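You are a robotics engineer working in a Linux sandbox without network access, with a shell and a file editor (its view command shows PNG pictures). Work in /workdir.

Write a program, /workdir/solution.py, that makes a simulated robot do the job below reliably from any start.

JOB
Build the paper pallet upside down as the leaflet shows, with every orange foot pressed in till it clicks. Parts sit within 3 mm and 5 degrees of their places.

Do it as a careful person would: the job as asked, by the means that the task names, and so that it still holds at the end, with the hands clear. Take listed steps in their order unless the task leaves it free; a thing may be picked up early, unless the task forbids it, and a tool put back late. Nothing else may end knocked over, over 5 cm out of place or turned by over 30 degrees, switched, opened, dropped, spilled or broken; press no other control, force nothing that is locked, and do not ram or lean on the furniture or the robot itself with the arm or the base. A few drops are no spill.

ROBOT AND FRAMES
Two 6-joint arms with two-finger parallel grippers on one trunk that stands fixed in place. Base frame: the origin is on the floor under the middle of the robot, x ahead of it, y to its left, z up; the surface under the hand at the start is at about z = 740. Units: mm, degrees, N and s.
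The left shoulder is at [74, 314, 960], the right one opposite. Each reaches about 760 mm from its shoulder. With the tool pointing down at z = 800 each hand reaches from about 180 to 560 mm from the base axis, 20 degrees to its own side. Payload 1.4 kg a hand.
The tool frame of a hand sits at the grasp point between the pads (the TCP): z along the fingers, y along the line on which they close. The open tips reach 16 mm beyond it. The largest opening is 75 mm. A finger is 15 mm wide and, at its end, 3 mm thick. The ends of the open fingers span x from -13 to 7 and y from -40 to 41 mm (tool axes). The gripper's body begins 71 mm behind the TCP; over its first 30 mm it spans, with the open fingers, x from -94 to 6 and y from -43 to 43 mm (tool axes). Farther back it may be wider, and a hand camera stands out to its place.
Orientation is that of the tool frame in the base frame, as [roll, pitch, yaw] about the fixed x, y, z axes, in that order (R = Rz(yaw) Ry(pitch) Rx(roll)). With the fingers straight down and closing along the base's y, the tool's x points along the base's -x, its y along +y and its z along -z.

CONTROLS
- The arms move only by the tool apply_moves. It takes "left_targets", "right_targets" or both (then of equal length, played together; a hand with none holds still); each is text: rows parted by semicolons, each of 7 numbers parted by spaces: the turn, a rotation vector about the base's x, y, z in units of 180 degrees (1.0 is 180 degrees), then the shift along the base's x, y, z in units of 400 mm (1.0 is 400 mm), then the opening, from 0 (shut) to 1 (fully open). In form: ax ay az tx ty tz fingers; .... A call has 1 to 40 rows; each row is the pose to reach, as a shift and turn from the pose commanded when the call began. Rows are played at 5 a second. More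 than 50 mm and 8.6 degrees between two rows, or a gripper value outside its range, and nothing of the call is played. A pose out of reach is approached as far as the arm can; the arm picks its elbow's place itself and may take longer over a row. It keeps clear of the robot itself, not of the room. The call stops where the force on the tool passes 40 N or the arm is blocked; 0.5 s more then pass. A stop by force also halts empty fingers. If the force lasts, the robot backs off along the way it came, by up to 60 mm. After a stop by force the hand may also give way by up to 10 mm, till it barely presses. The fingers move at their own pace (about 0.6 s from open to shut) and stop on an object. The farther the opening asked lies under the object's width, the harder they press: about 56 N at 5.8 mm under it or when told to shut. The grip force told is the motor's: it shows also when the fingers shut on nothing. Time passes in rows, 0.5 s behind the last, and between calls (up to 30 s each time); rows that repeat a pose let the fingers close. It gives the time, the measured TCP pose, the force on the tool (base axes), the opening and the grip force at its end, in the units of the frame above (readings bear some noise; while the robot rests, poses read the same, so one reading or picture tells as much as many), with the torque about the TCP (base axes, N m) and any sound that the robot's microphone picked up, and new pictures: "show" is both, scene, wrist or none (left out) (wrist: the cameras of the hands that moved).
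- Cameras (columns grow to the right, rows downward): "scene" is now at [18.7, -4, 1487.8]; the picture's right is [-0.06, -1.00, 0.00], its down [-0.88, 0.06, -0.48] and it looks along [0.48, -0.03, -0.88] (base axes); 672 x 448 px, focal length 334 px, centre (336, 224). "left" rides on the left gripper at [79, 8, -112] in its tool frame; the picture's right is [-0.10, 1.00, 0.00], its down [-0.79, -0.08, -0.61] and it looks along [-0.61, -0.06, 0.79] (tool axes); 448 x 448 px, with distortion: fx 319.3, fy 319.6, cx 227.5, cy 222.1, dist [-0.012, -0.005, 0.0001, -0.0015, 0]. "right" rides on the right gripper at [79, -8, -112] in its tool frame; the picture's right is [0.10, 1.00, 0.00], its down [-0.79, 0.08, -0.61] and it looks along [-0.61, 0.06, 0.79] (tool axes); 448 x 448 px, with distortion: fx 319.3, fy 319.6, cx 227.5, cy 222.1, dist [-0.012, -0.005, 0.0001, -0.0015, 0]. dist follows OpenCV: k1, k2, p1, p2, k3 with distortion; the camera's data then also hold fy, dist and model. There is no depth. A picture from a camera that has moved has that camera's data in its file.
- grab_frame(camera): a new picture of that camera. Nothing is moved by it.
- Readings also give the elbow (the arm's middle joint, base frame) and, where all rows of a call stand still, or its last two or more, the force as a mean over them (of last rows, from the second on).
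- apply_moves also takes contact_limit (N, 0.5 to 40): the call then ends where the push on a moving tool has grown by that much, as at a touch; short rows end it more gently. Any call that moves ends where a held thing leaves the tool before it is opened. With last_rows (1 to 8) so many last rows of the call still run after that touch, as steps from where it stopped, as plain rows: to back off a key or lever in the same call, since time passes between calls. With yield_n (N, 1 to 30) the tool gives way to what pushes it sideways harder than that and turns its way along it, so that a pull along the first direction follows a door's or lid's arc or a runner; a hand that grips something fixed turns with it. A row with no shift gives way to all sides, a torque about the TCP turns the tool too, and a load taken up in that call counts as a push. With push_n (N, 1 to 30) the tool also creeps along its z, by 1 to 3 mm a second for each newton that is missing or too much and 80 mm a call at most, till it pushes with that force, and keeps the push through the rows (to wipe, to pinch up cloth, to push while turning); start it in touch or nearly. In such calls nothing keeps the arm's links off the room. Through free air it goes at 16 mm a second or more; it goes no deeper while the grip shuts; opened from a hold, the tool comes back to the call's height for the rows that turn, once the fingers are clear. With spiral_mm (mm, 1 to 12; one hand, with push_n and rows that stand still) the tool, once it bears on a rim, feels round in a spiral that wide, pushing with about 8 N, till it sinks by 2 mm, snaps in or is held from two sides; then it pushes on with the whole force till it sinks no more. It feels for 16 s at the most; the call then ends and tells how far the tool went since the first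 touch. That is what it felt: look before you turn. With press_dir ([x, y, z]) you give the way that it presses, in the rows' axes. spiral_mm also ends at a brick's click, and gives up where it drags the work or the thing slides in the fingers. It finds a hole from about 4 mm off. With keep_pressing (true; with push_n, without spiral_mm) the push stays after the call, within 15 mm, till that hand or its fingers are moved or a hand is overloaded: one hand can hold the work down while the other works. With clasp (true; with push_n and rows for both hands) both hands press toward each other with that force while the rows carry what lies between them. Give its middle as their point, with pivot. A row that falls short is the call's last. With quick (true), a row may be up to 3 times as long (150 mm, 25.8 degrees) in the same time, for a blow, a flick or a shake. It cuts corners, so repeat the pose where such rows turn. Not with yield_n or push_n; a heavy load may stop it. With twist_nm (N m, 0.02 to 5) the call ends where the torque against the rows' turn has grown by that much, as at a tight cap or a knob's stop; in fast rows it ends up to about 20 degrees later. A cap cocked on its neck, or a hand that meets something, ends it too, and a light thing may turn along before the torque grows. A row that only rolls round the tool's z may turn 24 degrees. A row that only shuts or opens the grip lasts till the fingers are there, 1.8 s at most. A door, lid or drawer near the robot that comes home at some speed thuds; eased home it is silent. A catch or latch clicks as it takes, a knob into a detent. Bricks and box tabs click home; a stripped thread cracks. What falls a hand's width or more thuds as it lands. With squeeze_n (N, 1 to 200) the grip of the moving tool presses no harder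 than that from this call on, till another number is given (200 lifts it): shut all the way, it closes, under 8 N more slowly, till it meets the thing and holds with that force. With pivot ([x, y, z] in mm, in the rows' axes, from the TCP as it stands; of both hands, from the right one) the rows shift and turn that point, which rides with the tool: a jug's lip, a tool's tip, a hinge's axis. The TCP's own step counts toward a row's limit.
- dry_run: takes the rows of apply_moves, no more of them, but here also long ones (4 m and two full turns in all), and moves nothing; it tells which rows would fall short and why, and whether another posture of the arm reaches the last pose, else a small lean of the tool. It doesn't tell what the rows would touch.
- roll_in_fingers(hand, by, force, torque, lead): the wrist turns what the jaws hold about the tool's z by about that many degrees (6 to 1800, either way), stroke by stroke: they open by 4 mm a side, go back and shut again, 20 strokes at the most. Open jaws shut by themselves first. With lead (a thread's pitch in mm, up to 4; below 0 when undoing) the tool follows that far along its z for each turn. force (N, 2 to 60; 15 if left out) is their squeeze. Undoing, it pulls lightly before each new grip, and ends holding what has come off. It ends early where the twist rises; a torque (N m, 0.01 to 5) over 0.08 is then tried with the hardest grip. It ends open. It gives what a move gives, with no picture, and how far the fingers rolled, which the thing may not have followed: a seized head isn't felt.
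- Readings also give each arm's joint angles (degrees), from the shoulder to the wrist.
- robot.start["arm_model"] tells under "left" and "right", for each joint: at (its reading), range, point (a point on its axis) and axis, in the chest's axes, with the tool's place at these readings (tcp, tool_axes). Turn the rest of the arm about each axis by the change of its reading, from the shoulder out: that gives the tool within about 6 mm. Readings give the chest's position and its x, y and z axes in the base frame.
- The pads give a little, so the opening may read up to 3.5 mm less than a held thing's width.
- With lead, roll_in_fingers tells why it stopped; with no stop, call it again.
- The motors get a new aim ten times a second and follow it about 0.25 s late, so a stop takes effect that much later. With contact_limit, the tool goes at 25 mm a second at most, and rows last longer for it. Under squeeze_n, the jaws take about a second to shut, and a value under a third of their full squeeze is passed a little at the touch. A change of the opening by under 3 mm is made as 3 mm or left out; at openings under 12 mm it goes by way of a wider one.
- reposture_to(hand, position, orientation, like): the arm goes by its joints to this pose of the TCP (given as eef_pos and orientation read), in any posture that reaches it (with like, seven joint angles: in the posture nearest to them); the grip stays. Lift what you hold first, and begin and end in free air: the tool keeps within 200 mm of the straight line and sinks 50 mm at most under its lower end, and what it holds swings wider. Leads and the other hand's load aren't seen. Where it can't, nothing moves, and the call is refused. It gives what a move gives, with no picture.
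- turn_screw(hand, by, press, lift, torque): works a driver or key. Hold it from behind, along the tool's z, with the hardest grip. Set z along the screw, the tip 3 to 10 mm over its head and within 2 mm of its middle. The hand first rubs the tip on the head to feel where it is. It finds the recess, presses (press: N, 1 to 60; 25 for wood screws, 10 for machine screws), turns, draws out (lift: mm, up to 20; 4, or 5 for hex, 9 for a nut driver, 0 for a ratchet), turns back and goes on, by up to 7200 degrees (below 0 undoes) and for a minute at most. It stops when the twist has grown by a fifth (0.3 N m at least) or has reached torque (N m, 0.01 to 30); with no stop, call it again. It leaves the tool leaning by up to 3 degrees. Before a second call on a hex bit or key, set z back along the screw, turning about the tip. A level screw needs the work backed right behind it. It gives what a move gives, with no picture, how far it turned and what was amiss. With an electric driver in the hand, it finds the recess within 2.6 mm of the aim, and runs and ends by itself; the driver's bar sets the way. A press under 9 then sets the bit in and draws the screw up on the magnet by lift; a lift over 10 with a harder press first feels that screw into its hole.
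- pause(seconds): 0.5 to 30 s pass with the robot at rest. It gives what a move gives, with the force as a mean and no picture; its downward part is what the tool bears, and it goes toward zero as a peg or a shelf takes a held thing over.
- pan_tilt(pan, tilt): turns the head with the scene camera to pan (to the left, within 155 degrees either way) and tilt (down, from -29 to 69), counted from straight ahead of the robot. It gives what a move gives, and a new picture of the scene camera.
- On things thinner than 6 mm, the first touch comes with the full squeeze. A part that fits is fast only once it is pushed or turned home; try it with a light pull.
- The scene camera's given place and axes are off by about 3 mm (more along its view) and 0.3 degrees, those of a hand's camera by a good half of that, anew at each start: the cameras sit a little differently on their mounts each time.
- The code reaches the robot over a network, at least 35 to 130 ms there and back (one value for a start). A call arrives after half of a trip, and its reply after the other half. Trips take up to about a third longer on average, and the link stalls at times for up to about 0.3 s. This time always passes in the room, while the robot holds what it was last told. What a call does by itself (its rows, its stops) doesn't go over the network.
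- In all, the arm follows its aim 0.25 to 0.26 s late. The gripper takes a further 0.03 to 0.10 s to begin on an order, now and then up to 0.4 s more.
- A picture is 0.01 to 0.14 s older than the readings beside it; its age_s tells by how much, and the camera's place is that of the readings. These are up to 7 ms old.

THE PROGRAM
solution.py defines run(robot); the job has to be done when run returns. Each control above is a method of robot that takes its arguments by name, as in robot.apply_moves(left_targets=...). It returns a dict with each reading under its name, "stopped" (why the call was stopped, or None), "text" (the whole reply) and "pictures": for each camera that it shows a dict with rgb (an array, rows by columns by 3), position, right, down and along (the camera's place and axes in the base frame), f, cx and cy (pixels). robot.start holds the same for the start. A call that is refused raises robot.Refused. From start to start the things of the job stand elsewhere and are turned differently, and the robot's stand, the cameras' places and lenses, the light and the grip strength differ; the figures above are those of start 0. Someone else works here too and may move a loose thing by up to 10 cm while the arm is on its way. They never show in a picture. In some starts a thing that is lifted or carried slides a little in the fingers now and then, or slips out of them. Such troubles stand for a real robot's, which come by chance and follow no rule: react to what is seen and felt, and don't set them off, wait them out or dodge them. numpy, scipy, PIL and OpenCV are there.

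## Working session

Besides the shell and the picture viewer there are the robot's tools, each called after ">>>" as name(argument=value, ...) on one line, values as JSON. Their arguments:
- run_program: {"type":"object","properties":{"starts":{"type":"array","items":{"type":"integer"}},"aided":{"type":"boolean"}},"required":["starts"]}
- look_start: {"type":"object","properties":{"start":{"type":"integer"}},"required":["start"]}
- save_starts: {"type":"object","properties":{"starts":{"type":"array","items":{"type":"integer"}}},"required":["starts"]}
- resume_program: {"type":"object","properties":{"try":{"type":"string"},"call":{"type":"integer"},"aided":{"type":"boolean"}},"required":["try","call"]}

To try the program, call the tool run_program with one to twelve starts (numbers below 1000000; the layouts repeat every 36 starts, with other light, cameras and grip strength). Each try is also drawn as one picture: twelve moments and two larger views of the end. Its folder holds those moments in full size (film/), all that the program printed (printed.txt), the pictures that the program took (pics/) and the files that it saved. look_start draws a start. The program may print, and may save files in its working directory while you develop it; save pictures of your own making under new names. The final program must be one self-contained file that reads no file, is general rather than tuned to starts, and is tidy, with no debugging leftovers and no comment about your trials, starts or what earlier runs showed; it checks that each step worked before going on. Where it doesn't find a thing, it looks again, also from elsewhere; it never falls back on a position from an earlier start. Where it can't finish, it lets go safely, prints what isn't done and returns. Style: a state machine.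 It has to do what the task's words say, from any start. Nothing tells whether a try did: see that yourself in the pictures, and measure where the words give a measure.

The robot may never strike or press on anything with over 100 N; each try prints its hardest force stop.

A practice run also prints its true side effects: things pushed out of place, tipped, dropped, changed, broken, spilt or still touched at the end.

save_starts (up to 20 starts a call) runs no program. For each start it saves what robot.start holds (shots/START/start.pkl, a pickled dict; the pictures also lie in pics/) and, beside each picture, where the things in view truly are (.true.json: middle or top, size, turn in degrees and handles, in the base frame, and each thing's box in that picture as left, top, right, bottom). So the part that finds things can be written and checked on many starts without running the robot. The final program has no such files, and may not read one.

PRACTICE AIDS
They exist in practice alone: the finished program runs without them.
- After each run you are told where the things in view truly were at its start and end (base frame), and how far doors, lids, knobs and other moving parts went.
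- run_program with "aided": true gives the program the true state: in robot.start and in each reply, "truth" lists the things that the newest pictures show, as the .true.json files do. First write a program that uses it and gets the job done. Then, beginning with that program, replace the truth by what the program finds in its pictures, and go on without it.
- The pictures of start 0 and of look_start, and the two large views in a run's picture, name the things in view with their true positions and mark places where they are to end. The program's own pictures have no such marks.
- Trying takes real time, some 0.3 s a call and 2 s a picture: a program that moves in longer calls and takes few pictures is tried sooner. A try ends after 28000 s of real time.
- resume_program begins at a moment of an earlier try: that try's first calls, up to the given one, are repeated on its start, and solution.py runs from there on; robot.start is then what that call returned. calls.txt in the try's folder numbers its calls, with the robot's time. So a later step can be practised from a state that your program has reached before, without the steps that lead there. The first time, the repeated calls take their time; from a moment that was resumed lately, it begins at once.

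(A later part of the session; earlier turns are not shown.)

>>> run_program(starts=[108,109,110,111,112,113,114,115,116,117,118,119], aided=true)

```text
start 108: the program ran to its end; ended at 646 s after 297 calls; force stops 0; side effects: none; picture: runs/033_start108/film.png
truly, at the start (base frame, mm): pallet deck middle [468.0, -40.0, 750.0], turned -93.0 degrees; pallet core middle [314.0, 221.0, 770.0], turned 81.0 degrees; pallet core middle [288.0, 304.0, 770.0], turned 159.0 degrees; pallet core middle [381.0, 387.0, 770.0], turned 161.0 degrees; pallet core middle [370.0, 297.0, 770.0], turned -54.0 degrees; pallet core middle [478.0, 524.0, 770.0], turned -45.0 degrees; pallet core middle [548.0, 345.0, 770.0], turned -180.0 degrees; pallet runner middle [432.0, -293.0, 748.0], turned -90.0 degrees; pallet runner middle [464.0, -391.0, 748.0], turned -89.0 degrees; pallet foot middle [514.0, 221.0, 781.0], turned -81.0 degrees; pallet foot middle [764.0, 262.0, 761.0], turned -40.0 degrees; pallet foot middle [448.0, 383.0, 761.0], turned 170.0 degrees; pallet foot middle [587.0, 256.0, 761.0], turned -177.0 degrees; pallet foot middle [764.0, 421.0, 761.0], turned 125.0 degrees
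truly, at the end (base frame, mm): pallet deck middle [469.0, -39.0, 750.0], turned -93.0 degrees; pallet core middle [367.0, 127.0, 780.0], turned -123.0 degrees; pallet core middle [571.0, -204.0, 780.0], turned 124.0 degrees; pallet core middle [579.0, -44.0, 780.0], turned 171.0 degrees; pallet core middle [359.0, -33.0, 780.0], turned -65.0 degrees; pallet core middle [587.0, 116.0, 780.0], turned -94.0 degrees; pallet core middle [351.0, -192.0, 780.0], turned 152.0 degrees; pallet runner middle [469.0, -38.0, 812.0], turned -93.0 degrees; pallet runner middle [478.0, 121.0, 812.0], turned -93.0 degrees; pallet runner middle [462.0, -573.0, 748.0], turned 113.0 degrees; pallet foot middle [514.0, 221.0, 781.0], turned -81.0 degrees; pallet foot middle [764.0, 262.0, 761.0], turned -40.0 degrees; pallet foot middle [448.0, 383.0, 761.0], turned 170.0 degrees; pallet foot middle [587.0, 256.0, 761.0], turned -177.0 degrees; pallet foot middle [764.0, 421.0, 761.0], turned 125.0 degrees; pallet foot middle [661.0, 462.0, 761.0], turned 138.0 degrees
Not done: 1 of the runner parts not in place, 6 of the foot parts not in place, 6 feet not clicked in
calls 297 robot s 646.1 real s 427 cpu 85

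start 109: the program ran to its end; ended at 1207 s after 632 calls; force stops 0; side effects: none; picture: runs/033_start109/film.png
truly, at the start (base frame, mm): pallet deck middle [467.0, 18.0, 750.0], turned -91.0 degrees; pallet core middle [509.0, 266.0, 770.0], turned -13.0 degrees; pallet core middle [396.0, 374.0, 770.0], turned -68.0 degrees; pallet core middle [325.0, 287.0, 770.0], turned -48.0 degrees; pallet core middle [599.0, 298.0, 770.0], turned -91.0 degrees; pallet core middle [816.0, 311.0, 770.0], turned 147.0 degrees; pallet core middle [679.0, 232.0, 770.0], turned -147.0 degrees; pallet runner middle [474.0, -246.0, 748.0], turned -91.0 degrees; pallet runner middle [523.0, -344.0, 748.0], turned -84.0 degrees; pallet runner middle [487.0, -495.0, 748.0], turned 74.0 degrees; pallet foot middle [671.0, 154.0, 761.0], turned 49.0 degrees; pallet foot middle [504.0, 479.0, 761.0], turned 1.0 degrees; pallet foot middle [565.0, 360.0, 761.0], turned -97.0 degrees; pallet foot middle [380.0, 557.0, 761.0], turned 64.0 degrees; pallet foot middle [686.0, 311.0, 761.0], turned 134.0 degrees; pallet foot middle [691.0, 516.0, 761.0], turned -7.0 degrees
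truly, at the end (base frame, mm): pallet deck middle [467.0, 18.0, 750.0], turned -92.0 degrees; pallet core middle [573.0, -145.0, 780.0], turned 15.0 degrees; pallet core middle [578.0, 15.0, 780.0], turned -166.0 degrees; pallet runner middle [468.0, 18.0, 812.0], turned -92.0 degrees; pallet runner middle [472.0, 179.0, 812.0], turned -92.0 degrees; pallet runner middle [464.0, -142.0, 812.0], turned 88.0 degrees; pallet foot middle [353.0, -139.0, 791.0], turned 46.0 degrees; pallet foot middle [577.0, 15.0, 791.0], turned 141.0 degrees; pallet foot middle [362.0, 181.0, 791.0], turned 63.0 degrees; pallet foot middle [582.0, 175.0, 791.0], turned -122.0 degrees; pallet foot middle [358.0, 21.0, 791.0], turned 105.0 degrees; pallet foot middle [573.0, -145.0, 791.0], turned 59.0 degrees
The pallet is built, and all six feet clicked.
calls 632 robot s 1206.8 real s 703 cpu 62

start 110: the program ran to its end; ended at 1029 s after 548 calls; force stops 0; side effects: none; picture: runs/033_start110/film.png
truly, at the start (base frame, mm): pallet deck middle [458.0, 64.0, 750.0], turned -93.0 degrees; pallet core middle [341.0, 575.0, 770.0], turned -90.0 degrees; pallet core middle [352.0, 416.0, 770.0], turned 63.0 degrees; pallet core middle [327.0, 498.0, 770.0], turned -100.0 degrees; pallet core middle [521.0, 352.0, 770.0], turned 73.0 degrees; pallet core middle [595.0, 577.0, 770.0], turned -139.0 degrees; pallet runner middle [470.0, -196.0, 748.0], turned -88.0 degrees; pallet runner middle [540.0, -281.0, 748.0], turned -89.0 degrees; pallet runner middle [479.0, -461.0, 748.0], turned -106.0 degrees; pallet foot middle [300.0, 331.0, 761.0], turned 173.0 degrees; pallet foot middle [410.0, 416.0, 761.0], turned -166.0 degrees; pallet foot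 middle [663.0, 375.0, 761.0], turned 135.0 degrees; pallet foot middle [440.0, 589.0, 761.0], turned -24.0 degrees; pallet foot middle [659.0, 262.0, 761.0], turned -132.0 degrees; pallet foot middle [517.0, 455.0, 761.0], turned -141.0 degrees
truly, at the end (base frame, mm): pallet deck middle [463.0, 64.0, 750.0], turned -94.0 degrees; pallet core middle [363.0, 231.0, 780.0], turned -119.0 degrees; pallet core middle [563.0, -102.0, 780.0], turned 105.0 degrees; pallet runner middle [473.0, 224.0, 812.0], turned -94.0 degrees; pallet runner middle [453.0, -96.0, 812.0], turned -94.0 degrees; pallet runner middle [463.0, 64.0, 812.0], turned -93.0 degrees; pallet foot middle [343.0, -89.0, 791.0], turned 151.0 degrees; pallet foot middle [573.0, 57.0, 791.0], turned 96.0 degrees; pallet foot middle [562.0, -103.0, 791.0], turned 131.0 degrees; pallet foot middle [353.0, 71.0, 791.0], turned 129.0 degrees; pallet foot middle [363.0, 230.0, 791.0], turned -140.0 degrees; pallet foot middle [583.0, 217.0, 791.0], turned 81.0 degrees
Trouble: a core is not where it was
Trouble: a runner does not sit in its place
The pallet is built, and all six feet clicked.
calls 548 robot s 1029.0 real s 626 cpu 48

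start 111: the program ran to its end; ended at 968 s after 531 calls; force stops 0; side effects: none; picture: runs/033_start111/film.png
truly, at the start (base frame, mm): pallet deck middle [443.0, 127.0, 750.0], turned -94.0 degrees; pallet core middle [315.0, 396.0, 770.0], turned 161.0 degrees; pallet core middle [318.0, 526.0, 770.0], turned -128.0 degrees; pallet core middle [526.0, 554.0, 770.0], turned 146.0 degrees; pallet core middle [408.0, 672.0, 770.0], turned 113.0 degrees; pallet core middle [570.0, 676.0, 770.0], turned -161.0 degrees; pallet core middle [428.0, 434.0, 770.0], turned 5.0 degrees; pallet runner middle [467.0, -142.0, 748.0], turned -90.0 degrees; pallet runner middle [508.0, -239.0, 748.0], turned -89.0 degrees; pallet runner middle [583.0, -360.0, 748.0], turned 84.0 degrees; pallet foot middle [537.0, 396.0, 761.0], turned 10.0 degrees; pallet foot middle [536.0, 468.0, 781.0], turned -90.0 degrees; pallet foot middle [701.0, 404.0, 761.0], turned -94.0 degrees; pallet foot middle [402.0, 548.0, 761.0], turned 149.0 degrees; pallet foot middle [681.0, 558.0, 761.0], turned 42.0 degrees; pallet foot middle [608.0, 474.0, 781.0], turned -110.0 degrees
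truly, at the end (base frame, mm): pallet deck middle [444.0, 127.0, 750.0], turned -94.0 degrees; pallet core middle [347.0, 295.0, 780.0], turned 139.0 degrees; pallet core middle [566.0, 279.0, 780.0], turned 66.0 degrees; pallet core middle [542.0, -40.0, 780.0], turned 130.0 degrees; pallet runner middle [457.0, 287.0, 812.0], turned -94.0 degrees; pallet runner middle [433.0, -32.0, 812.0], turned -94.0 degrees; pallet runner middle [445.0, 127.0, 812.0], turned 85.0 degrees; pallet foot middle [346.0, 295.0, 791.0], turned 140.0 degrees; pallet foot middle [334.0, 135.0, 791.0], turned -128.0 degrees; pallet foot middle [542.0, -40.0, 791.0], turned 157.0 degrees; pallet foot middle [565.0, 279.0, 791.0], turned 121.0 degrees; pallet foot middle [554.0, 119.0, 791.0], turned 162.0 degrees; pallet foot middle [323.0, -24.0, 791.0], turned -166.0 degrees
Trouble: a foot lies otherwise than planned
Trouble: a foot lies otherwise than planned
The pallet is built, and all six feet clicked.
calls 531 robot s 967.5 real s 587 cpu 52

start 112: the program ran to its end; ended at 1163 s after 623 calls; force stops 0; side effects: none; picture: runs/033_start112/film.png
truly, at the start (base frame, mm): pallet deck middle [490.0, -21.0, 750.0], turned -87.0 degrees; pallet core middle [317.0, 262.0, 770.0], turned 2.0 degrees; pallet core middle [371.0, 466.0, 770.0], turned -87.0 degrees; pallet core middle [412.0, 246.0, 770.0], turned -101.0 degrees; pallet runner middle [523.0, -279.0, 748.0], turned -89.0 degrees; pallet runner middle [488.0, -405.0, 748.0], turned 97.0 degrees; pallet foot middle [500.0, 330.0, 761.0], turned 70.0 degrees; pallet foot middle [385.0, 364.0, 761.0], turned 51.0 degrees; pallet foot middle [685.0, 262.0, 761.0], turned -56.0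 degrees; pallet foot middle [553.0, 240.0, 761.0], turned 2.0 degrees; pallet foot middle [666.0, 159.0, 761.0], turned 178.0 degrees; pallet foot middle [485.0, 501.0, 761.0], turned -162.0 degrees
truly, at the end (base frame, mm): pallet deck middle [452.0, -25.0, 750.0], turned -87.0 degrees; pallet core middle [336.0, 131.0, 780.0], turned -22.0 degrees; pallet core middle [349.0, -189.0, 780.0], turned 44.0 degrees; pallet core middle [555.0, 140.0, 780.0], turned -135.0 degrees; pallet core middle [343.0, -29.0, 780.0], turned -143.0 degrees; pallet runner middle [446.0, 135.0, 812.0], turned -88.0 degrees; pallet runner middle [453.0, -25.0, 812.0], turned 92.0 degrees; pallet runner middle [459.0, -184.0, 812.0], turned -88.0 degrees; pallet foot middle [342.0, -30.0, 791.0], turned 157.0 degrees; pallet foot middle [555.0, 140.0, 791.0], turned -119.0 degrees; pallet foot middle [562.0, -20.0, 791.0], turned 168.0 degrees; pallet foot middle [335.0, 130.0, 791.0], turned 113.0 degrees; pallet foot middle [569.0, -180.0, 791.0], turned 78.0 degrees; pallet foot middle [349.0, -190.0, 791.0], turned 66.0 degrees
The pallet is built, and all six feet clicked.
calls 623 robot s 1163.4 real s 703 cpu 61

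start 113: the program ran to its end; ended at 988 s after 529 calls; force stops 0; side effects: none; picture: runs/033_start113/film.png
truly, at the start (base frame, mm): pallet deck middle [363.0, -90.0, 750.0], turned -88.0 degrees; pallet core middle [309.0, 296.0, 770.0], turned -168.0 degrees; pallet core middle [211.0, 273.0, 770.0], turned -22.0 degrees; pallet core middle [481.0, 168.0, 770.0], turned 169.0 degrees; pallet core middle [237.0, 203.0, 770.0], turned 94.0 degrees; pallet core middle [383.0, 201.0, 770.0], turned -2.0 degrees; pallet core middle [243.0, 352.0, 770.0], turned 85.0 degrees; pallet runner middle [401.0, -346.0, 748.0], turned -87.0 degrees; pallet runner middle [382.0, -449.0, 748.0], turned -88.0 degrees; pallet foot middle [571.0, 43.0, 761.0], turned -172.0 degrees; pallet foot middle [544.0, 313.0, 761.0], turned -8.0 degrees; pallet foot middle [444.0, 302.0, 761.0], turned 59.0 degrees; pallet foot middle [546.0, 208.0, 761.0], turned 159.0 degrees; pallet foot middle [359.0, 467.0, 761.0], turned 103.0 degrees; pallet foot middle [487.0, 417.0, 761.0], turned -20.0 degrees
truly, at the end (base frame, mm): pallet deck middle [363.0, -90.0, 750.0], turned -88.0 degrees; pallet core middle [249.0, 66.0, 780.0], turned -159.0 degrees; pallet core middle [258.0, -254.0, 780.0], turned 12.0 degrees; pallet core middle [469.0, 74.0, 780.0], turned 145.0 degrees; pallet core middle [254.0, -94.0, 780.0], turned -49.0 degrees; pallet core middle [474.0, -87.0, 780.0], turned -46.0 degrees; pallet runner middle [364.0, -90.0, 812.0], turned -88.0 degrees; pallet runner middle [359.0, 70.0, 812.0], turned -88.0 degrees; pallet runner middle [369.0, -250.0, 812.0], turned 92.0 degrees; pallet foot middle [478.0, -247.0, 791.0], turned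 158.0 degrees; pallet foot middle [468.0, 73.0, 791.0], turned 140.0 degrees; pallet foot middle [253.0, -94.0, 791.0], turned 66.0 degrees; pallet foot middle [248.0, 66.0, 791.0], turned 162.0 degrees; pallet foot middle [258.0, -254.0, 791.0], turned 23.0 degrees; pallet foot middle [473.0, -87.0, 791.0], turned 176.0 degrees
Trouble: a core is gone from before the fingers
Trouble: the left arm stopped: stopped in row 6 (left hand): the held thing left the tool; the commanded pose is now the measured one
The pallet is built, and all six feet clicked.
calls 529 robot s 987.9 real s 595 cpu 47

start 114: the program ran to its end; ended at 953 s after 520 calls; force stops 0; side effects: none; picture: runs/033_start114/film.png
truly, at the start (base frame, mm): pallet deck middle [395.0, -41.0, 750.0], turned -88.0 degrees; pallet core middle [275.0, 246.0, 770.0], turned -22.0 degrees; pallet core middle [332.0, 405.0, 770.0], turned -172.0 degrees; pallet core middle [342.0, 514.0, 770.0], turned 121.0 degrees; pallet core middle [594.0, 46.0, 770.0], turned 95.0 degrees; pallet core middle [446.0, 451.0, 770.0], turned -96.0 degrees; pallet runner middle [413.0, -300.0, 748.0], turned -89.0 degrees; pallet runner middle [450.0, -422.0, 748.0], turned -90.0 degrees; pallet runner middle [384.0, -558.0, 748.0], turned 102.0 degrees; pallet foot middle [369.0, 208.0, 761.0], turned -103.0 degrees; pallet foot middle [508.0, 307.0, 761.0], turned -144.0 degrees; pallet foot middle [411.0, 313.0, 761.0], turned -89.0 degrees; pallet foot middle [256.0, 364.0, 761.0], turned 21.0 degrees; pallet foot middle [604.0, 260.0, 761.0], turned 134.0 degrees; pallet foot middle [638.0, 387.0, 761.0], turned -58.0 degrees
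truly, at the end (base frame, mm): pallet deck middle [395.0, -41.0, 750.0], turned -88.0 degrees; pallet core middle [279.0, 113.0, 780.0], turned 84.0 degrees; pallet core middle [286.0, -46.0, 780.0], turned 109.0 degrees; pallet core middle [499.0, 124.0, 780.0], turned 62.0 degrees; pallet core middle [292.0, -206.0, 780.0], turned 175.0 degrees; pallet runner middle [396.0, -41.0, 812.0], turned -88.0 degrees; pallet runner middle [389.0, 118.0, 812.0], turned -87.0 degrees; pallet runner middle [402.0, -201.0, 812.0], turned 93.0 degrees; pallet foot middle [505.0, -36.0, 791.0], turned -139.0 degrees; pallet foot middle [285.0, -46.0, 791.0], turned 32.0 degrees; pallet foot middle [279.0, 114.0, 791.0], turned 81.0 degrees; pallet foot middle [498.0, 124.0, 791.0], turned 171.0 degrees; pallet foot middle [292.0, -206.0, 791.0], turned 15.0 degrees; pallet foot middle [512.0, -196.0, 791.0], turned 174.0 degrees
Trouble: the right arm stopped: stopped in row 7 (right hand): the held thing left the tool; the commanded pose is now the measured one
Trouble: a runner is gone from before the fingers
The pallet is built, and all six feet clicked.
calls 520 robot s 952.5 real s 566 cpu 44

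start 115: the program ran to its end; ended at 896 s after 481 calls; force stops 0; side effects: none; picture: runs/033_start115/film.png
truly, at the start (base frame, mm): pallet deck middle [434.0, -90.0, 750.0], turned -88.0 degrees; pallet core middle [310.0, 292.0, 770.0], turned -27.0 degrees; pallet core middle [389.0, 330.0, 770.0], turned -112.0 degrees; pallet core middle [326.0, 440.0, 770.0], turned -24.0 degrees; pallet core middle [444.0, 156.0, 770.0], turned 97.0 degrees; pallet core middle [435.0, 254.0, 770.0], turned -80.0 degrees; pallet core middle [326.0, 162.0, 770.0], turned -158.0 degrees; pallet runner middle [471.0, -347.0, 748.0], turned -87.0 degrees; pallet runner middle [502.0, -435.0, 748.0], turned -89.0 degrees; pallet runner middle [449.0, -536.0, 748.0], turned -94.0 degrees; pallet foot middle [648.0, 198.0, 761.0], turned -85.0 degrees; pallet foot middle [531.0, 280.0, 781.0], turned -98.0 degrees; pallet foot middle [438.0, 441.0, 761.0], turned -126.0 degrees; pallet foot middle [559.0, 196.0, 761.0], turned 45.0 degrees; pallet foot middle [536.0, 399.0, 761.0], turned -82.0 degrees; pallet foot middle [660.0, 421.0, 761.0], turned 115.0 degrees
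truly, at the end (base frame, mm): pallet deck middle [435.0, -89.0, 750.0], turned -88.0 degrees; pallet core middle [320.0, 67.0, 780.0], turned -6.0 degrees; pallet core middle [326.0, -92.0, 780.0], turned -136.0 degrees; pallet core middle [329.0, -253.0, 780.0], turned -54.0 degrees; pallet core middle [540.0, 74.0, 780.0], turned -133.0 degrees; pallet runner middle [429.0, 71.0, 812.0], turned -88.0 degrees; pallet runner middle [435.0, -89.0, 812.0], turned -88.0 degrees; pallet runner middle [439.0, -249.0, 812.0], turned -88.0 degrees; pallet foot middle [325.0, -92.0, 791.0], turned 126.0 degrees; pallet foot middle [320.0, 68.0, 791.0], turned -139.0 degrees; pallet foot middle [549.0, -246.0, 791.0], turned 27.0 degrees; pallet foot middle [329.0, -252.0, 791.0], turned -149.0 degrees; pallet foot middle [540.0, 74.0, 791.0], turned 180.0 degrees; pallet foot middle [545.0, -86.0, 791.0], turned 109.0 degrees
The pallet is built, and all six feet clicked.
calls 481 robot s 896.2 real s 534 cpu 37

start 116: the program ran to its end; ended at 638 s after 309 calls; force stops 0; side effects: none; picture: runs/033_start116/film.png
truly, at the start (base frame, mm): pallet deck middle [525.0, -30.0, 750.0], turned -90.0 degrees; pallet core middle [336.0, 51.0, 770.0], turned -86.0 degrees; pallet core middle [375.0, 307.0, 770.0], turned 69.0 degrees; pallet core middle [420.0, 474.0, 770.0], turned 155.0 degrees; pallet core middle [704.0, 220.0, 770.0], turned -68.0 degrees; pallet core middle [352.0, 464.0, 770.0], turned -177.0 degrees; pallet core middle [486.0, 234.0, 770.0], turned -28.0 degrees; pallet runner middle [485.0, -293.0, 748.0], turned -93.0 degrees; pallet runner middle [535.0, -388.0, 748.0], turned -85.0 degrees; pallet foot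 middle [463.0, 391.0, 761.0], turned 101.0 degrees; pallet foot middle [569.0, 370.0, 761.0], turned 26.0 degrees; pallet foot middle [572.0, 238.0, 761.0], turned 136.0 degrees; pallet foot middle [731.0, 102.0, 761.0], turned 179.0 degrees; pallet foot middle [707.0, 313.0, 761.0], turned -20.0 degrees; pallet foot middle [721.0, 434.0, 761.0], turned 65.0 degrees
truly, at the end (base frame, mm): pallet deck middle [491.0, -25.0, 750.0], turned -91.0 degrees; pallet core middle [379.0, -184.0, 780.0], turned -67.0 degrees; pallet core middle [383.0, 135.0, 780.0], turned -133.0 degrees; pallet core middle [602.0, -26.0, 780.0], turned 49.0 degrees; pallet core middle [600.0, -187.0, 780.0], turned -174.0 degrees; pallet core middle [381.0, -24.0, 780.0], turned 131.0 degrees; pallet core middle [604.0, 133.0, 780.0], turned -13.0 degrees; pallet runner middle [485.0, -293.0, 748.0], turned -93.0 degrees; pallet runner middle [535.0, -388.0, 748.0], turned -85.0 degrees; pallet runner middle [493.0, -570.0, 748.0], turned 114.0 degrees; pallet foot middle [463.0, 391.0, 761.0], turned 101.0 degrees; pallet foot middle [569.0, 370.0, 761.0], turned 26.0 degrees; pallet foot middle [572.0, 238.0, 761.0], turned 136.0 degrees; pallet foot middle [514.0, 510.0, 760.0], turned 46.0 degrees; pallet foot middle [707.0, 313.0, 761.0], turned -20.0 degrees; pallet foot middle [721.0, 434.0, 761.0], turned 65.0 degrees
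Trouble: a runner is not where it was
Trouble: a runner is not where it was
Trouble: a runner is not where it was
Trouble: a runner is not where it was
Trouble: a runner is not where it was
Trouble: a runner is not where it was
Trouble: a runner is not where it was
Trouble: a runner is not where it was
Trouble: a runner is not where it was
Trouble: a runner is not where it was
Trouble: a runner is not where it was
Trouble: a runner is not where it was
Not done: 3 of the runner parts not in place, 6 of the foot parts not in place, 6 feet not clicked in
calls 309 robot s 637.8 real s 381 cpu 71

start 117: the program ran to its end; ended at 893 s after 483 calls; force stops 0; side effects: none; picture: runs/033_start117/film.png
truly, at the start (base frame, mm): pallet deck middle [375.0, -30.0, 750.0], turned -90.0 degrees; pallet core middle [273.0, 387.0, 770.0], turned -78.0 degrees; pallet core middle [203.0, 464.0, 770.0], turned -5.0 degrees; pallet core middle [590.0, 475.0, 770.0], turned -36.0 degrees; pallet core middle [210.0, 252.0, 770.0], turned 171.0 degrees; pallet core middle [421.0, 329.0, 770.0], turned -117.0 degrees; pallet core middle [586.0, 216.0, 770.0], turned 74.0 degrees; pallet runner middle [391.0, -289.0, 748.0], turned -86.0 degrees; pallet runner middle [371.0, -388.0, 748.0], turned -91.0 degrees; pallet foot middle [293.0, 520.0, 761.0], turned -2.0 degrees; pallet foot middle [363.0, 439.0, 761.0], turned 118.0 degrees; pallet foot middle [328.0, 285.0, 761.0], turned -6.0 degrees; pallet foot middle [461.0, 223.0, 761.0], turned -123.0 degrees; pallet foot middle [654.0, 364.0, 761.0], turned 11.0 degrees; pallet foot middle [530.0, 364.0, 761.0], turned 65.0 degrees
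truly, at the end (base frame, mm): pallet deck middle [375.0, -30.0, 750.0], turned -90.0 degrees; pallet core middle [266.0, 131.0, 780.0], turned -92.0 degrees; pallet core middle [486.0, 130.0, 780.0], turned 69.0 degrees; pallet core middle [266.0, -30.0, 780.0], turned -180.0 degrees; pallet core middle [265.0, -189.0, 780.0], turned 14.0 degrees; pallet runner middle [375.0, -190.0, 812.0], turned -91.0 degrees; pallet runner middle [375.0, -30.0, 812.0], turned -90.0 degrees; pallet runner middle [376.0, 131.0, 812.0], turned -90.0 degrees; pallet foot middle [265.0, -190.0, 791.0], turned 110.0 degrees; pallet foot middle [485.0, -190.0, 791.0], turned -18.0 degrees; pallet foot middle [485.0, -30.0, 791.0], turned 16.0 degrees; pallet foot middle [265.0, 130.0, 791.0], turned 117.0 degrees; pallet foot middle [485.0, 130.0, 791.0], turned -134.0 degrees; pallet foot middle [265.0, -30.0, 791.0], turned 87.0 degrees
The pallet is built, and all six feet clicked.
calls 483 robot s 893.3 real s 538 cpu 38

start 118: the program ran to its end; ended at 1148 s after 588 calls; force stops 0; side effects: none; picture: runs/033_start118/film.png
truly, at the start (base frame, mm): pallet deck middle [504.0, 17.0, 750.0], turned -90.0 degrees; pallet core middle [577.0, 345.0, 770.0], turned -130.0 degrees; pallet core middle [303.0, 178.0, 770.0], turned -177.0 degrees; pallet core middle [349.0, 444.0, 770.0], turned -23.0 degrees; pallet core middle [362.0, 356.0, 770.0], turned 12.0 degrees; pallet core middle [784.0, 305.0, 770.0], turned -1.0 degrees; pallet core middle [351.0, 539.0, 770.0], turned 95.0 degrees; pallet runner middle [475.0, -241.0, 748.0], turned -86.0 degrees; pallet runner middle [517.0, -341.0, 748.0], turned -91.0 degrees; pallet foot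 middle [565.0, 432.0, 761.0], turned 123.0 degrees; pallet foot middle [438.0, 489.0, 761.0], turned -124.0 degrees; pallet foot middle [723.0, 503.0, 761.0], turned 44.0 degrees; pallet foot middle [638.0, 279.0, 761.0], turned 70.0 degrees; pallet foot middle [546.0, 561.0, 761.0], turned 126.0 degrees; pallet foot middle [465.0, 325.0, 761.0], turned -178.0 degrees
truly, at the end (base frame, mm): pallet deck middle [472.0, 39.0, 750.0], turned -94.0 degrees; pallet core middle [582.0, 33.0, 780.0], turned -150.0 degrees; pallet core middle [572.0, -127.0, 780.0], turned -26.0 degrees; pallet runner middle [472.0, 40.0, 812.0], turned -94.0 degrees; pallet runner middle [483.0, 199.0, 812.0], turned -93.0 degrees; pallet runner middle [463.0, -120.0, 812.0], turned -94.0 degrees; pallet foot middle [582.0, 32.0, 791.0], turned 120.0 degrees; pallet foot middle [352.0, -114.0, 791.0], turned 104.0 degrees; pallet foot middle [571.0, -128.0, 791.0], turned 13.0 degrees; pallet foot middle [362.0, 46.0, 791.0], turned -97.0 degrees; pallet foot middle [372.0, 206.0, 791.0], turned -160.0 degrees; pallet foot middle [592.0, 192.0, 791.0], turned 136.0 degrees
Trouble: a core does not go in
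Trouble: a core is not where it was
The pallet is built, and all six feet clicked.
calls 588 robot s 1147.3 real s 688 cpu 49

start 119: the program ran to its end; ended at 873 s after 457 calls; force stops 0; side effects: none; picture: runs/033_start119/film.png
truly, at the start (base frame, mm): pallet deck middle [408.0, -40.0, 750.0], turned -88.0 degrees; pallet core middle [331.0, 402.0, 770.0], turned -96.0 degrees; pallet core middle [495.0, 264.0, 770.0], turned 115.0 degrees; pallet core middle [302.0, 474.0, 770.0], turned 49.0 degrees; pallet core middle [348.0, 213.0, 770.0], turned -41.0 degrees; pallet core middle [261.0, 367.0, 770.0], turned -125.0 degrees; pallet core middle [276.0, 280.0, 770.0], turned -91.0 degrees; pallet runner middle [431.0, -299.0, 748.0], turned -88.0 degrees; pallet runner middle [418.0, -384.0, 748.0], turned -90.0 degrees; pallet runner middle [391.0, -541.0, 748.0], turned 116.0 degrees; pallet foot middle [376.0, 294.0, 761.0], turned -170.0 degrees; pallet foot middle [548.0, 483.0, 761.0], turned 38.0 degrees; pallet foot middle [427.0, 431.0, 761.0], turned -107.0 degrees; pallet foot middle [580.0, 243.0, 761.0], turned -9.0 degrees; pallet foot middle [563.0, 373.0, 761.0], turned 46.0 degrees; pallet foot middle [641.0, 385.0, 761.0], turned -116.0 degrees
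truly, at the end (base frame, mm): pallet deck middle [408.0, -40.0, 750.0], turned -88.0 degrees; pallet core middle [298.0, -43.0, 780.0], turned 43.0 degrees; pallet core middle [293.0, 116.0, 780.0], turned -24.0 degrees; pallet core middle [304.0, -203.0, 780.0], turned -19.0 degrees; pallet runner middle [403.0, 120.0, 812.0], turned -88.0 degrees; pallet runner middle [408.0, -39.0, 812.0], turned -88.0 degrees; pallet runner middle [414.0, -200.0, 812.0], turned 92.0 degrees; pallet foot middle [303.0, -204.0, 791.0], turned 134.0 degrees; pallet foot middle [292.0, 116.0, 791.0], turned 79.0 degrees; pallet foot middle [518.0, -36.0, 791.0], turned 147.0 degrees; pallet foot middle [512.0, 124.0, 791.0], turned -179.0 degrees; pallet foot middle [298.0, -44.0, 791.0], turned 178.0 degrees; pallet foot middle [523.0, -196.0, 791.0], turned 168.0 degrees
The pallet is built, and all six feet clicked.
calls 457 robot s 872.9 real s 524 cpu 31
```

```bash
cd /workdir && grep -n "found runner\|lost runner\|PLAN runner\|TROUBLE\|== search\|refound\|propped" runs/033_start108/log.txt | cut -c1-130 | head -30; echo; grep -n "found runner\|lost runner\|PLAN runner\|TROUBLE\|== search\|refound\|propped" runs/033_start116/log.txt | cut -c1-130 | head -24; cat src/f_survey.py
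```

```text
60:39 found runner [ 471.  -389.2  748. ] [0. 0. 1.] 0.52
97:60 lost runner [ 471.  -389.2  748. ] [162.] [92.]
98:60 found runner [ 471.  -389.2  748. ] [0. 0. 1.] 0.52
139:81 lost runner [ 471.  -389.2  748. ] [162.] [92.]
140:81 found runner [ 471.1 -389.2  748. ] [0. 0. 1.] 0.52
190:106 lost runner [ 469.7 -390.   748. ] [162.] [89.]
259:148 found runner [ 471.1 -389.2  748. ] [0. 0. 1.] 0.52
262:148 PLAN runner right [ 471.1 -389.2  748. ] -> [481.1 121.7 812. ] slot a-30 l-36 s0 k0 2.9
349:185 == search
360:193 found runner [ 439.3 -290.8  748. ] [0. 0. 1.] 0.54
365:201 PLAN runner right [ 439.3 -290.8  748. ] -> [474.3 -37.1 812. ] slot a-45 l-18 s0 k0 1.8
412:224 == search
431:248 == search
450:272 == search

10:4 found runner [ 475.7 -283.9  768. ] [0. 0. 1.] 0.83
11:4 found runner [ 536.8 -386.2  748. ] [0. 0. 1.] 0.86
12:4 found runner [ 494.3 -569.4  748. ] [0. 0. 1.] 0.93
316:204 PLAN runner right [ 474.3 -283.8  768. ] -> [493.1 136.8 812. ] slot a-15 l-45 s0 k0 2.5
320:208    refound 0.0 None
323:208    propped 0.6 False
324:208 TROUBLE a runner is not where it was
328:211 found runner [ 486.2 -291.6  748. ] [0. 0. 1.] 0.79
331:211 PLAN runner right [ 536.7 -386.2  748. ] -> [493.1 136.8 812. ] slot a-15 l-45 s0 k0 3.4
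335:215    refound 0.0 None
338:215    propped 0.6 False
339:215 TROUBLE a runner is not where it was
343:218 found runner [ 536.8 -386.2  748. ] [0. 0. 1.] 0.75
346:218 PLAN runner right [ 494.3 -569.4  748. ] -> [493.1 136.8 812. ] slot a-15 l-45 s0 k0 3.4
350:222    refound 0.0 None
353:222    propped 0.6 False
354:222 TROUBLE a runner is not where it was
358:225 found runner [ 494.3 -569.4  748. ] [0. 0. 1.] 0.82
361:225 PLAN runner right [ 536.8 -386.2  748. ] -> [493.1 136.8 812. ] slot a-60 l-36 s0 k0 3.9
365:229    refound 0.0 None
368:229    propped 0.6 False
369:229 TROUBLE a runner is not where it was
373:232 found runner [ 536.8 -386.2  748. ] [0. 0. 1.] 0.63
376:232 PLAN runner right [ 494.3 -569.4  748. ] -> [493.1 136.8 812. ] slot a-60 l-36 s0 k0 3.9


# ------------------------------------------------------------------ survey

COUNTS = {"deck": 1, "foot": 6, "runner": 3, "core": 6}
TABLE_HALF = np.array([360, 650, 0])
TAKEN = -0.15  # The evidence of a pixel that a known thing covers.
LEAFLET_LEAN, LEAFLET_WIDTH, LEAFLET_HEIGHT = 23.0, 420.0, 297.0


def resting_poses(kind, place):
    """The ways in which a part can rest on a level surface at this place, each with how unusual it is."""
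    poses = []
    for tilt, height in RESTS[kind]:
        if kind in ("deck", "runner"):
            headings = range(0, 180, 3)
        else:
            headings = range(0, 180 if kind == "core" else 360, 12) if 0 < tilt < 180 else [0]
        odd = {90: 0.1, 180: 0.05}.get(tilt, 0.0)
        poses += [(pose(place + height * UP, rot_z(turn) @ rot_y(tilt)), odd) for turn in headings]
    return poses


def level_grid(middle, half, pitch):
    steps = np.arange(-round(half / pitch), round(half / pitch) + 1) * pitch
    x, y = np.meshgrid(steps, steps)
    return middle + np.dstack([x, y, 0 * x])


def widened(mask, pixels):
    return cv2.dilate(mask, cv2.getStructuringElement(cv2.MORPH_ELLIPSE, (2 * pixels + 1,) * 2))


def table_outline(view):
    """The corners of the table top, where its rectangle covers the most blue; or None."""
    blue, best = ramp(-view.warmth, 0.03, 0.22) * view.free, (0.3, None)
    for yaw in range(-12, 13):
        grid = level_grid(np.zeros(3), 1000, 10)[:, 40:161] @ rot_z(yaw).T + [600, 0, TABLE]
        cover = cv2.blur(view.sample(blue, view.pixels(grid)), (TABLE_HALF[0] // 5 + 1, TABLE_HALF[1] // 5 + 1),
                         borderType=cv2.BORDER_CONSTANT)
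        _, most, _, spot = cv2.minMaxLoc(cover)
        if most > best[0]:
            best = (most, grid[spot[::-1]] + TABLE_HALF * np.array([[1, 1, 0], [1, -1, 0], [-1, -1, 0], [-1, 1, 0]]) @ rot_z(yaw).T)
    return best[1]


def depth_inside(outline, points):
    """How far the points lie inside a convex outline."""
    inward = unit(np.cross(UP, np.roll(outline, 1, axis=0) - outline))
    inward *= np.sign(((outline.mean(axis=0) - outline) * inward).sum(axis=1))[:, None]
    return (points @ inward.T - (outline * inward).sum(axis=1)).min(axis=1)


def shows_floor(view, floor):
    """Whether the grey floor of a hole in the deck is in sight."""
    return view.sample(view.warmth, view.pixels(floor + 5 * unit((floor - view.eye) * [1, 1, 0]))[None])[0] < 0.35


class Survey:
    """Finds the parts in one picture: outlines are matched with the colours, then fitted to the edges."""

    def __init__(self, view, outline):
        self.view = view
        self.card = ramp(view.warmth, -0.05, 0.2)
        self.orange = ramp(view.redness, 0.2, 0.5) * widened((view.redness > 0.53).astype(np.uint8), 2)
        rows, columns = np.indices(view.free.shape)[:, ::2, ::2]
        inside = depth_inside(outline, view.on_level(np.c_[columns.ravel(), rows.ravel()], TABLE)) > 0
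        self.table = cv2.resize(inside.reshape(rows.shape).astype(np.uint8), view.free.shape[::-1]) & view.free

    def paper_edges(self, lightness):
        """The long near edges of the patches of white that are this much lighter than the table."""
        view = self.view
        paper = (view.warmth > -0.08) & (view.warmth < 0.36) & (view.light > np.median(view.light[self.table > 0]) + lightness)
        paper = cv2.morphologyEx(paper.astype(np.uint8) & self.table, cv2.MORPH_OPEN, np.ones((2, 2)))
        outlines = cv2.findContours(paper, cv2.RETR_EXTERNAL, cv2.CHAIN_APPROX_SIMPLE)[0]
        for hull in sorted(map(cv2.convexHull, outlines), key=cv2.contourArea, reverse=True)[:3]:
            corners = view.on_level(cv2.approxPolyDP(hull, 2.5, True)[:, 0], TABLE)
            sides = [(a, b) for a, b in zip(corners, np.roll(corners, 1, axis=0)) if abs(a[1] - b[1]) > 200]
            if sides and cv2.contourArea(hull) > 1500:
                yield min(sides, key=lambda side: side[0][0] + side[1][0])

    def leaflet(self):
        """The leaflet, from the line along which its white margin meets the table; or None."""
        edges = [(abs(np.linalg.norm(b - a) - LEAFLET_WIDTH) + 20 * (rank - lightness), a, b)
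                 for lightness in (0.3, 0.1, -0.1, -0.3) for rank, (a, b) in enumerate(self.paper_edges(lightness))]
        if not edges:
            return None
        _, a, b = min(edges, key=lambda edge: edge[0])
        turn = rot_z(heading(np.cross(b - a, UP) * np.sign(b[1] - a[1]))) @ rot_y(LEAFLET_LEAN)
        half = np.array([20, LEAFLET_WIDTH / 2 + 15, LEAFLET_HEIGHT / 2 + 5])
        return Part("leaflet", pose((a + b) / 2 + turn @ [16, 0, LEAFLET_HEIGHT / 2], turn), [(half, 0.0, False)])

    def evidence(self, kind, known):
        """Per pixel: 1 where it looks like an unknown part of this kind, -1 where it can't be one."""
        looks = self.orange if kind == "foot" else self.card * (1 - self.orange)
        evidence = (2 * looks - 1 + (self.orange if kind != "foot" else 0)) * self.table
        for part in sorted(known, key=lambda part: part.kind != "deck"):
            covered = widened(self.view.shape_of(part.hulls()), 1) > 0
            if part.kind == "deck" and kind != "foot" and covered.any():
                evidence[covered] = self._against_deck(kind, part, covered)[covered]
            elif part.kind == kind or kind != "foot":
                evidence[covered] = TAKEN
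            elif part.kind == "leaflet":
                evidence[covered] = np.minimum(evidence[covered], 0.05)
        return evidence.astype(np.float32)

    def _against_deck(self, kind, deck, covered):
        """On the deck, runners show as duller and lighter card, and cores as duller card with a dark bore."""
        view = self.view
        duller = ramp(np.median(view.redness[covered]) - view.redness, 0.02, 0.07)
        lighter = view.light - np.median(view.light[covered])
        looks = duller * (ramp(lighter, 0.0, 0.2) if kind == "runner" else ramp(-lighter, -0.25, -0.1))
        looks = np.maximum(looks, ramp(-lighter, 0.55, 0.85) * (kind == "core"))
        empty = [hole for hole in np.c_[HOLES, np.zeros(6)] if shows_floor(view, carry(deck.at, hole))]
        mouths = view.shape_of(carry(deck.at, circle(hole + RECESS_DEPTH * UP, RECESS_RADIUS + 2, 16, 0)[:, :3]) for hole in empty)
        top = view.shape_of([deck.hulls()[0][1::2]])
        return np.where((mouths > 0) | (cv2.erode(top, np.ones((3, 3))) == 0), -0.1, 1.8 * looks - 0.8)

    def matches(self, kind, evidence, place):
        """Resting parts near this place whose outlines cover the evidence well, each with how well."""
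        view, half = self.view, SOLIDS[kind][0][0]
        size = np.linalg.norm(half) + 45
        pitch, level = size / 45, place + half.min() * UP
        patch = view.sample(evidence, view.pixels(level_grid(level, size + 0.8 * np.linalg.norm(half) + 15, pitch)))
        taken, found = (np.abs(patch - TAKEN) < 0.01).astype(np.float32), []
        for at, odd in resting_poses(kind, place):
            shape = np.zeros((91, 91), np.float32)
            for hull in Part(kind, at).hulls():
                cast = view.eye + (hull - view.eye) * ((level[2] - view.eye[2]) / (hull[:, 2:] - view.eye[2]))
                paint(shape, (cast - level)[:, :2] / pitch + 45, 1)
            inner = cv2.matchTemplate(patch, shape, cv2.TM_CCORR)
            around = cv2.matchTemplate(patch, widened(shape, 2) - shape, cv2.TM_CCORR)
            _, top, _, spot = cv2.minMaxLoc(inner - 0.6 * around)
            shift = (np.array(spot) - (len(inner) - 1) / 2) * pitch
            area = (shape * (1 - 0.6 * taken[spot[1]:spot[1] + 91, spot[0]:spot[0] + 91])).sum()
            found.append((top * (1 - odd), Part(kind, shifted(at, np.r_[shift, 0])), inner[spot[::-1]] / area - odd))
        return [match[1:] for match in sorted(found, key=lambda match: -match[0])[:6 if kind == "foot" else 3]]

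    def likeliest(self, kind, evidence, place, known):
        """The part near this place that suits colours and edges best, and how well, up to 1."""
        best = (None, 0.0)
        for part, cover in self.matches(kind, evidence, place):
            if cover > 0.3:
                slack = 10 if kind in ("deck", "runner") else 4
                fit = Fit(self.view, [part], [Freedom.level([part], slack, 5)], known).refine((4, 3, 2))
                best = max(best, (part, 0.6 * fit.share(part) + 0.4 * cover), key=lambda match: match[1])
        return best

    def find(self, kind, known, doubted=()):
        """The likeliest part of this kind besides the known things, or None. At doubted places it has to be plain."""
        view, evidence = self.view, self.evidence(kind, known)
        blobs = cv2.morphologyEx((cv2.GaussianBlur(evidence, (0, 0), 1.2) > 0.25).astype(np.uint8), cv2.MORPH_CLOSE, np.ones((5, 5)))
        thickness, best = cv2.distanceTransform(blobs, cv2.DIST_L2, 3), (None, 0.52)
        for _ in range(12):
            _, thickest, _, seed = cv2.minMaxLoc(thickness)
            if thickest < 2 or best[1] > 0.8:
                break
            place, higher = (view.on_level([seed], level + 22)[0] - 22 * UP for level in (TABLE, TABLE + 2 * DECK_HALF[2]))
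            if any(part.kind == "deck" and part.distance(higher - 5 * UP) < 0 for part in known):
                place = higher
            part, quality = self.likeliest(kind, evidence, place, known)
            if part:
                quality -= 0.12 * sum(np.linalg.norm(part.place - spot) < 40 for spot in doubted)
                best = max(best, (part, quality), key=lambda match: match[1])
            cv2.circle(thickness, seed, int(1.5 * thickest) + 4, 0, -1)
        self.last = best[1]  #DEV
        return best[0]
```

```bash
cd /workdir && cp runs/033_start108/pics/$(ls runs/033_start108/pics | grep scene.png | sed -n 3p) dev/b.png; python dev/ov.py runs/033_start116 205-222 0.6; python - <<'E'
import cv2,numpy as np
a=cv2.imread('/workdir/dev/a.png'); b=cv2.imread('/workdir/dev/b.png')
b=cv2.resize(b[60:330,100:660],None,fx=2,fy=2,interpolation=cv2.INTER_CUBIC)
W=max(a.shape[1],b.shape[1]); p=lambda x:np.pad(x,((0,0),(0,W-x.shape[1]),(0,0)))
cv2.imwrite('/workdir/dev/a.png',np.vstack([p(a),p(b)]))
E
sed -n 316,326p runs/033_start116/log.txt | cut -c1-170; cat src/d_view.py | head -190
```

```text
204 PLAN runner right [ 474.3 -283.8  768. ] -> [493.1 136.8 812. ] slot a-15 l-45 s0 k0 2.5
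204 == sight
206    look IMPLAUSIBLE d36/36 c13/14 [ 0.7 -0.1  0.8  0.1 -0.2 -0. ]
208    look IMPLAUSIBLE d36/37 c14/14 [ 0.5 -0.3  0.6  0.3 -0.2 -0. ]
208    refound 0.0 None
208       fit 0.0 [107.] [0. 0. 0. 0. 0. 0.]
208       fit 0.17 [108.] [-2.5 -2.4 -5.6 -0.6  4.5 -1.5]
208    propped 0.6 False
208 TROUBLE a runner is not where it was
208 == recover
209 == survey


# ---------------------------------------------------------------- pictures

def paint(plane, pixels, value):
    """Fills the convex hull of these pixels."""
    cv2.fillConvexPoly(plane, cv2.convexHull(np.round(pixels * 8).astype(np.int32)), value, shift=3)


class View:
    """A picture with its camera's lens and pose, and its colours made independent of brightness."""

    def __init__(self, picture):
        axes = np.array([picture["right"], picture["down"], picture["along"]], float).T
        self.camera = pose(picture["position"], Rotation.from_matrix(axes).as_matrix())
        self.focus = float(picture["f"])
        self.lens = np.array([[self.focus, 0, picture["cx"]], [0, picture.get("fy", self.focus), picture["cy"]], [0, 0, 1]])
        self.bend = np.array(picture.get("dist", np.zeros(5)), float)
        self.rgb = self._balanced(cv2.GaussianBlur(np.asarray(picture["rgb"], np.float32), (0, 0), 0.6))
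        self.free = np.zeros(self.rgb.shape[:2], np.uint8)
        self.free[2:-2, 2:-2] = 1
        log = np.log(self.rgb + 6)
        self.warmth = log[..., 0] - log[..., 2]
        self.redness = log[..., 0] - log[..., 1]
        self.light = log[..., 1]

    @staticmethod
    def _balanced(rgb):
        """Takes out the colour cast, as far as the blue table shows it."""
        red, green, blue = np.log(rgb[::3, ::3].reshape(-1, 3).T + 6)
        table = (red - blue < -0.1) & (red - green < -0.03) & (green > 3.3)
        if table.sum() < 600:
            return rgb
        warmer = np.clip(-0.37 - np.percentile((red - blue)[table], 25), -0.08, 0.2)
        redder = np.clip(-0.19 - np.percentile((red - green)[table], 25), -0.04, 0.08)
        return rgb * np.exp([redder, 0, redder - warmer]).astype(np.float32)

    @property
    def eye(self):
        return self.camera[:3, 3]

    def pixels(self, points):
        local = (points - self.eye) @ self.camera[:3, :3]
        depth = np.maximum(local[..., 2], 1)
        x, y = np.clip(local[..., 0] / depth, -2, 2), np.clip(local[..., 1] / depth, -2, 2)
        k1, k2, p1, p2, k3 = self.bend
        r = x * x + y * y
        scale = 1 + r * (k1 + r * (k2 + r * k3))
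        bent = np.stack([x * scale + 2 * p1 * x * y + p2 * (r + 2 * x * x),
                         y * scale + 2 * p2 * x * y + p1 * (r + 2 * y * y)], axis=-1)
        return bent * np.diag(self.lens)[:2] + self.lens[:2, 2]

    def rays(self, pixels):
        flat = cv2.undistortPoints(np.asarray(pixels, float).reshape(-1, 1, 2), self.lens, self.bend)[:, 0]
        return unit(np.c_[flat, np.ones(len(flat))]) @ self.camera[:3, :3].T

    def on_level(self, pixels, height):
        rays = self.rays(pixels)
        return self.eye + rays * ((height - self.eye[2]) / np.minimum(rays[:, 2], -0.05))[:, None]

    @staticmethod
    def sample(plane, pixels, mode=cv2.INTER_LINEAR):
        grid = np.ascontiguousarray(pixels if pixels.ndim == 3 else pixels[None], np.float32)
        values = cv2.remap(plane, grid, None, mode)
        return values if pixels.ndim == 3 else values[0]

    def sees(self, pixels):
        return self.sample(self.free, pixels, cv2.INTER_NEAREST) > 0

    def shape_of(self, hulls):
        """The mask of the pixels that these convex hulls cover."""
        mask = np.zeros_like(self.free)
        for hull in hulls:
            paint(mask, self.pixels(hull), 1)
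        return mask

    def covered_by(self, part):
        """The mask of the pixels that a part covers; one can see through a runner's holes."""
        mask = self.shape_of(part.hulls())
        for x in (-HOLE_OUT, HOLE_OUT) if part.kind == "runner" else ():
            top, bottom = (self.shape_of([carry(part.at, circle(np.array([x, 0, z]), RUNNER_HOLE, 24, 0)[:, :3])])
                           for z in (RUNNER_HALF[2], RUNNER_BORE_DEPTH - RUNNER_HALF[2]))
            mask[(top & bottom) > 0] = 0
        return mask

    def edge_offsets(self, points, normals, kinds, reach):
        """Seeks each edge across its run. Gives which were found, and how far outward they lie, in pixels."""
        at = self.pixels(points)
        out = unit(self.pixels(points + 0.1 * normals) - at)
        steps = np.arange(-reach - 2.5, reach + 2.6, 0.5)
        line = at[:, None] + out[:, None] * steps[:, None]
        beside = np.c_[-out[:, 1], out[:, 0]][:, None]
        profile = sum(self.sample(self.rgb, line + k * beside) for k in (-1, 0, 1)) / 3
        free = self.sees(line)
        inner = (profile[:, :-10] + profile[:, 1:-9] + profile[:, 2:-8] + profile[:, 3:-7]) / 4
        outer = (profile[:, 7:-3] + profile[:, 8:-2] + profile[:, 9:-1] + profile[:, 10:]) / 4
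        score = edge_scores(np.log(inner + 6), np.log(outer + 6), kinds) * (free[:, :-10] & free[:, 10:])
        best = (score * (1 - 0.4 * (steps[5:-5] / reach) ** 2)).argmax(axis=1)
        each = np.arange(len(points))
        slope = ((profile[:, :-2] - profile[:, 2:]) * (inner - outer)[each, best][:, None]).sum(axis=2)
        near = best[:, None] + 4 + np.arange(-3, 4)
        weight = np.maximum(slope[each[:, None], near], 0) ** 2 + 1e-9
        contrast = np.log((inner[each, best].sum(axis=1) + 18) / (outer[each, best].sum(axis=1) + 18))
        offset = (weight * steps[1:-1][near]).sum(axis=1) / weight.sum(axis=1) - BLEED[kinds] - 0.25 * contrast
        found = self.rays(at + out * offset[:, None])
        return score[each, best] > 0.12, self.focus * (found * normals).sum(axis=1)


def ramp(value, low, high):
    return np.clip((value - low) / (high - low), 0, 1)


def edge_scores(inner, outer, kinds):
    """How well the step between two log colours suits each kind of edge."""
    step = inner - outer
    warmer, redder, brighter = step[..., 0] - step[..., 2], step[..., 0] - step[..., 1], step[..., 1]
    warmth, redness = inner[..., 0] - inner[..., 2], inner[..., 0] - inner[..., 1]
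    card = ramp(warmth, 0.1, 0.3) * ramp(redness, 0.62, 0.5)
    orange, pink = ramp(redness, 0.35, 0.5) * 1.5 * redder, 1.5 * redness - 0.5 * warmth
    glare = np.maximum(3.75 * redder - 1.25 * warmer, 0.5 * brighter) * ramp(pink, -0.02, 0.06) * ramp(warmth, 0.1, 0.25)
    choices = {
        WARM: card * (0.8 * warmer + 0.3 * step[..., 0]),
        BRIGHT: card * brighter,
        DISC: card * warmer,
        ORANGE: orange,
        GLOSS: np.maximum(orange, glare),
        PALE: card * (0.8 * brighter + 0.25 * step[..., 0]),
        TUBE: card * np.maximum(warmer, 0.6 * np.abs(brighter) + np.maximum(redder, -2.2 * redder)),
        BORE: card * brighter * ramp(warmth - warmer, 0.0, 0.15),
    }
    return np.choose(kinds[:, None], [choices[kind] for kind in EDGE_KINDS])


class Freedom:
    """A way in which parts may lie off their assumed poses: twists about a centre, scaled to one sigma."""

    def __init__(self, parts, centre, twists):
        self.parts, self.centre, self.twists = parts, np.array(centre, float), np.array(twists, float).reshape(-1, 6).T

    @classmethod
    def level(cls, parts, shift, turn, lift=0.0, tilt=0.0):
        spread = np.diag([shift, shift, lift, tilt, tilt, turn])
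        return cls(parts, parts[0].place, spread[np.diag(spread) > 0])

    def motion(self, amounts):
        return nudged(pose(self.centre), self.twists @ amounts) @ pose(-self.centre)

    def velocities(self, points):
        turns = np.radians(self.twists[3:].T)
        return self.twists[:3].T + np.cross(turns, (points - self.centre)[:, None])


class Fit:
    """Fits the edges of parts to a picture. A freedom whose parts are None belongs to the camera."""

    EDGE_NOISE = 0.8

    def __init__(self, view, parts, freedoms, screens=()):
        self.view, self.parts, self.freedoms, self.screens = view, parts, freedoms, list(screens)
        self.first_camera = view.camera.copy()
        self.first_poses = [part.at.copy() for part in parts]
        ends = np.cumsum([0] + [f.twists.shape[1] for f in freedoms])
        self.spans = [slice(a, b) for a, b in zip(ends, ends[1:])]
        self.amounts = np.zeros(ends[-1])
        self.doubt = np.eye(ends[-1])
        self.shown, self.matched = np.zeros(len(parts)), np.zeros(len(parts))

    def apply(self, amounts):
        self.amounts = amounts
        self.view.camera = self.first_camera
        for part, at in zip(self.parts, self.first_poses):
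            part.at = at
        for freedom, span in list(zip(self.freedoms, self.spans))[::-1]:
            motion = freedom.motion(amounts[span])
            if freedom.parts is None:
                self.view.camera = motion @ self.view.camera
            for part in freedom.parts or ():
                part.at = motion @ part.at

    def undo(self):
        self.apply(np.zeros(len(self.amounts)))

    def visible_edges(self):
        """Edge points in sight with their normals, kinds, parts' numbers and velocities per freedom."""
        eye, found = self.view.eye, []
        for number, part in enumerate(self.parts):
            points, _, normals, kinds = part.edges(eye)
            keep = self.view.sees(self.view.pixels(points)) if len(points) else np.zeros(0, bool)
            if not keep.any():
                continue
```

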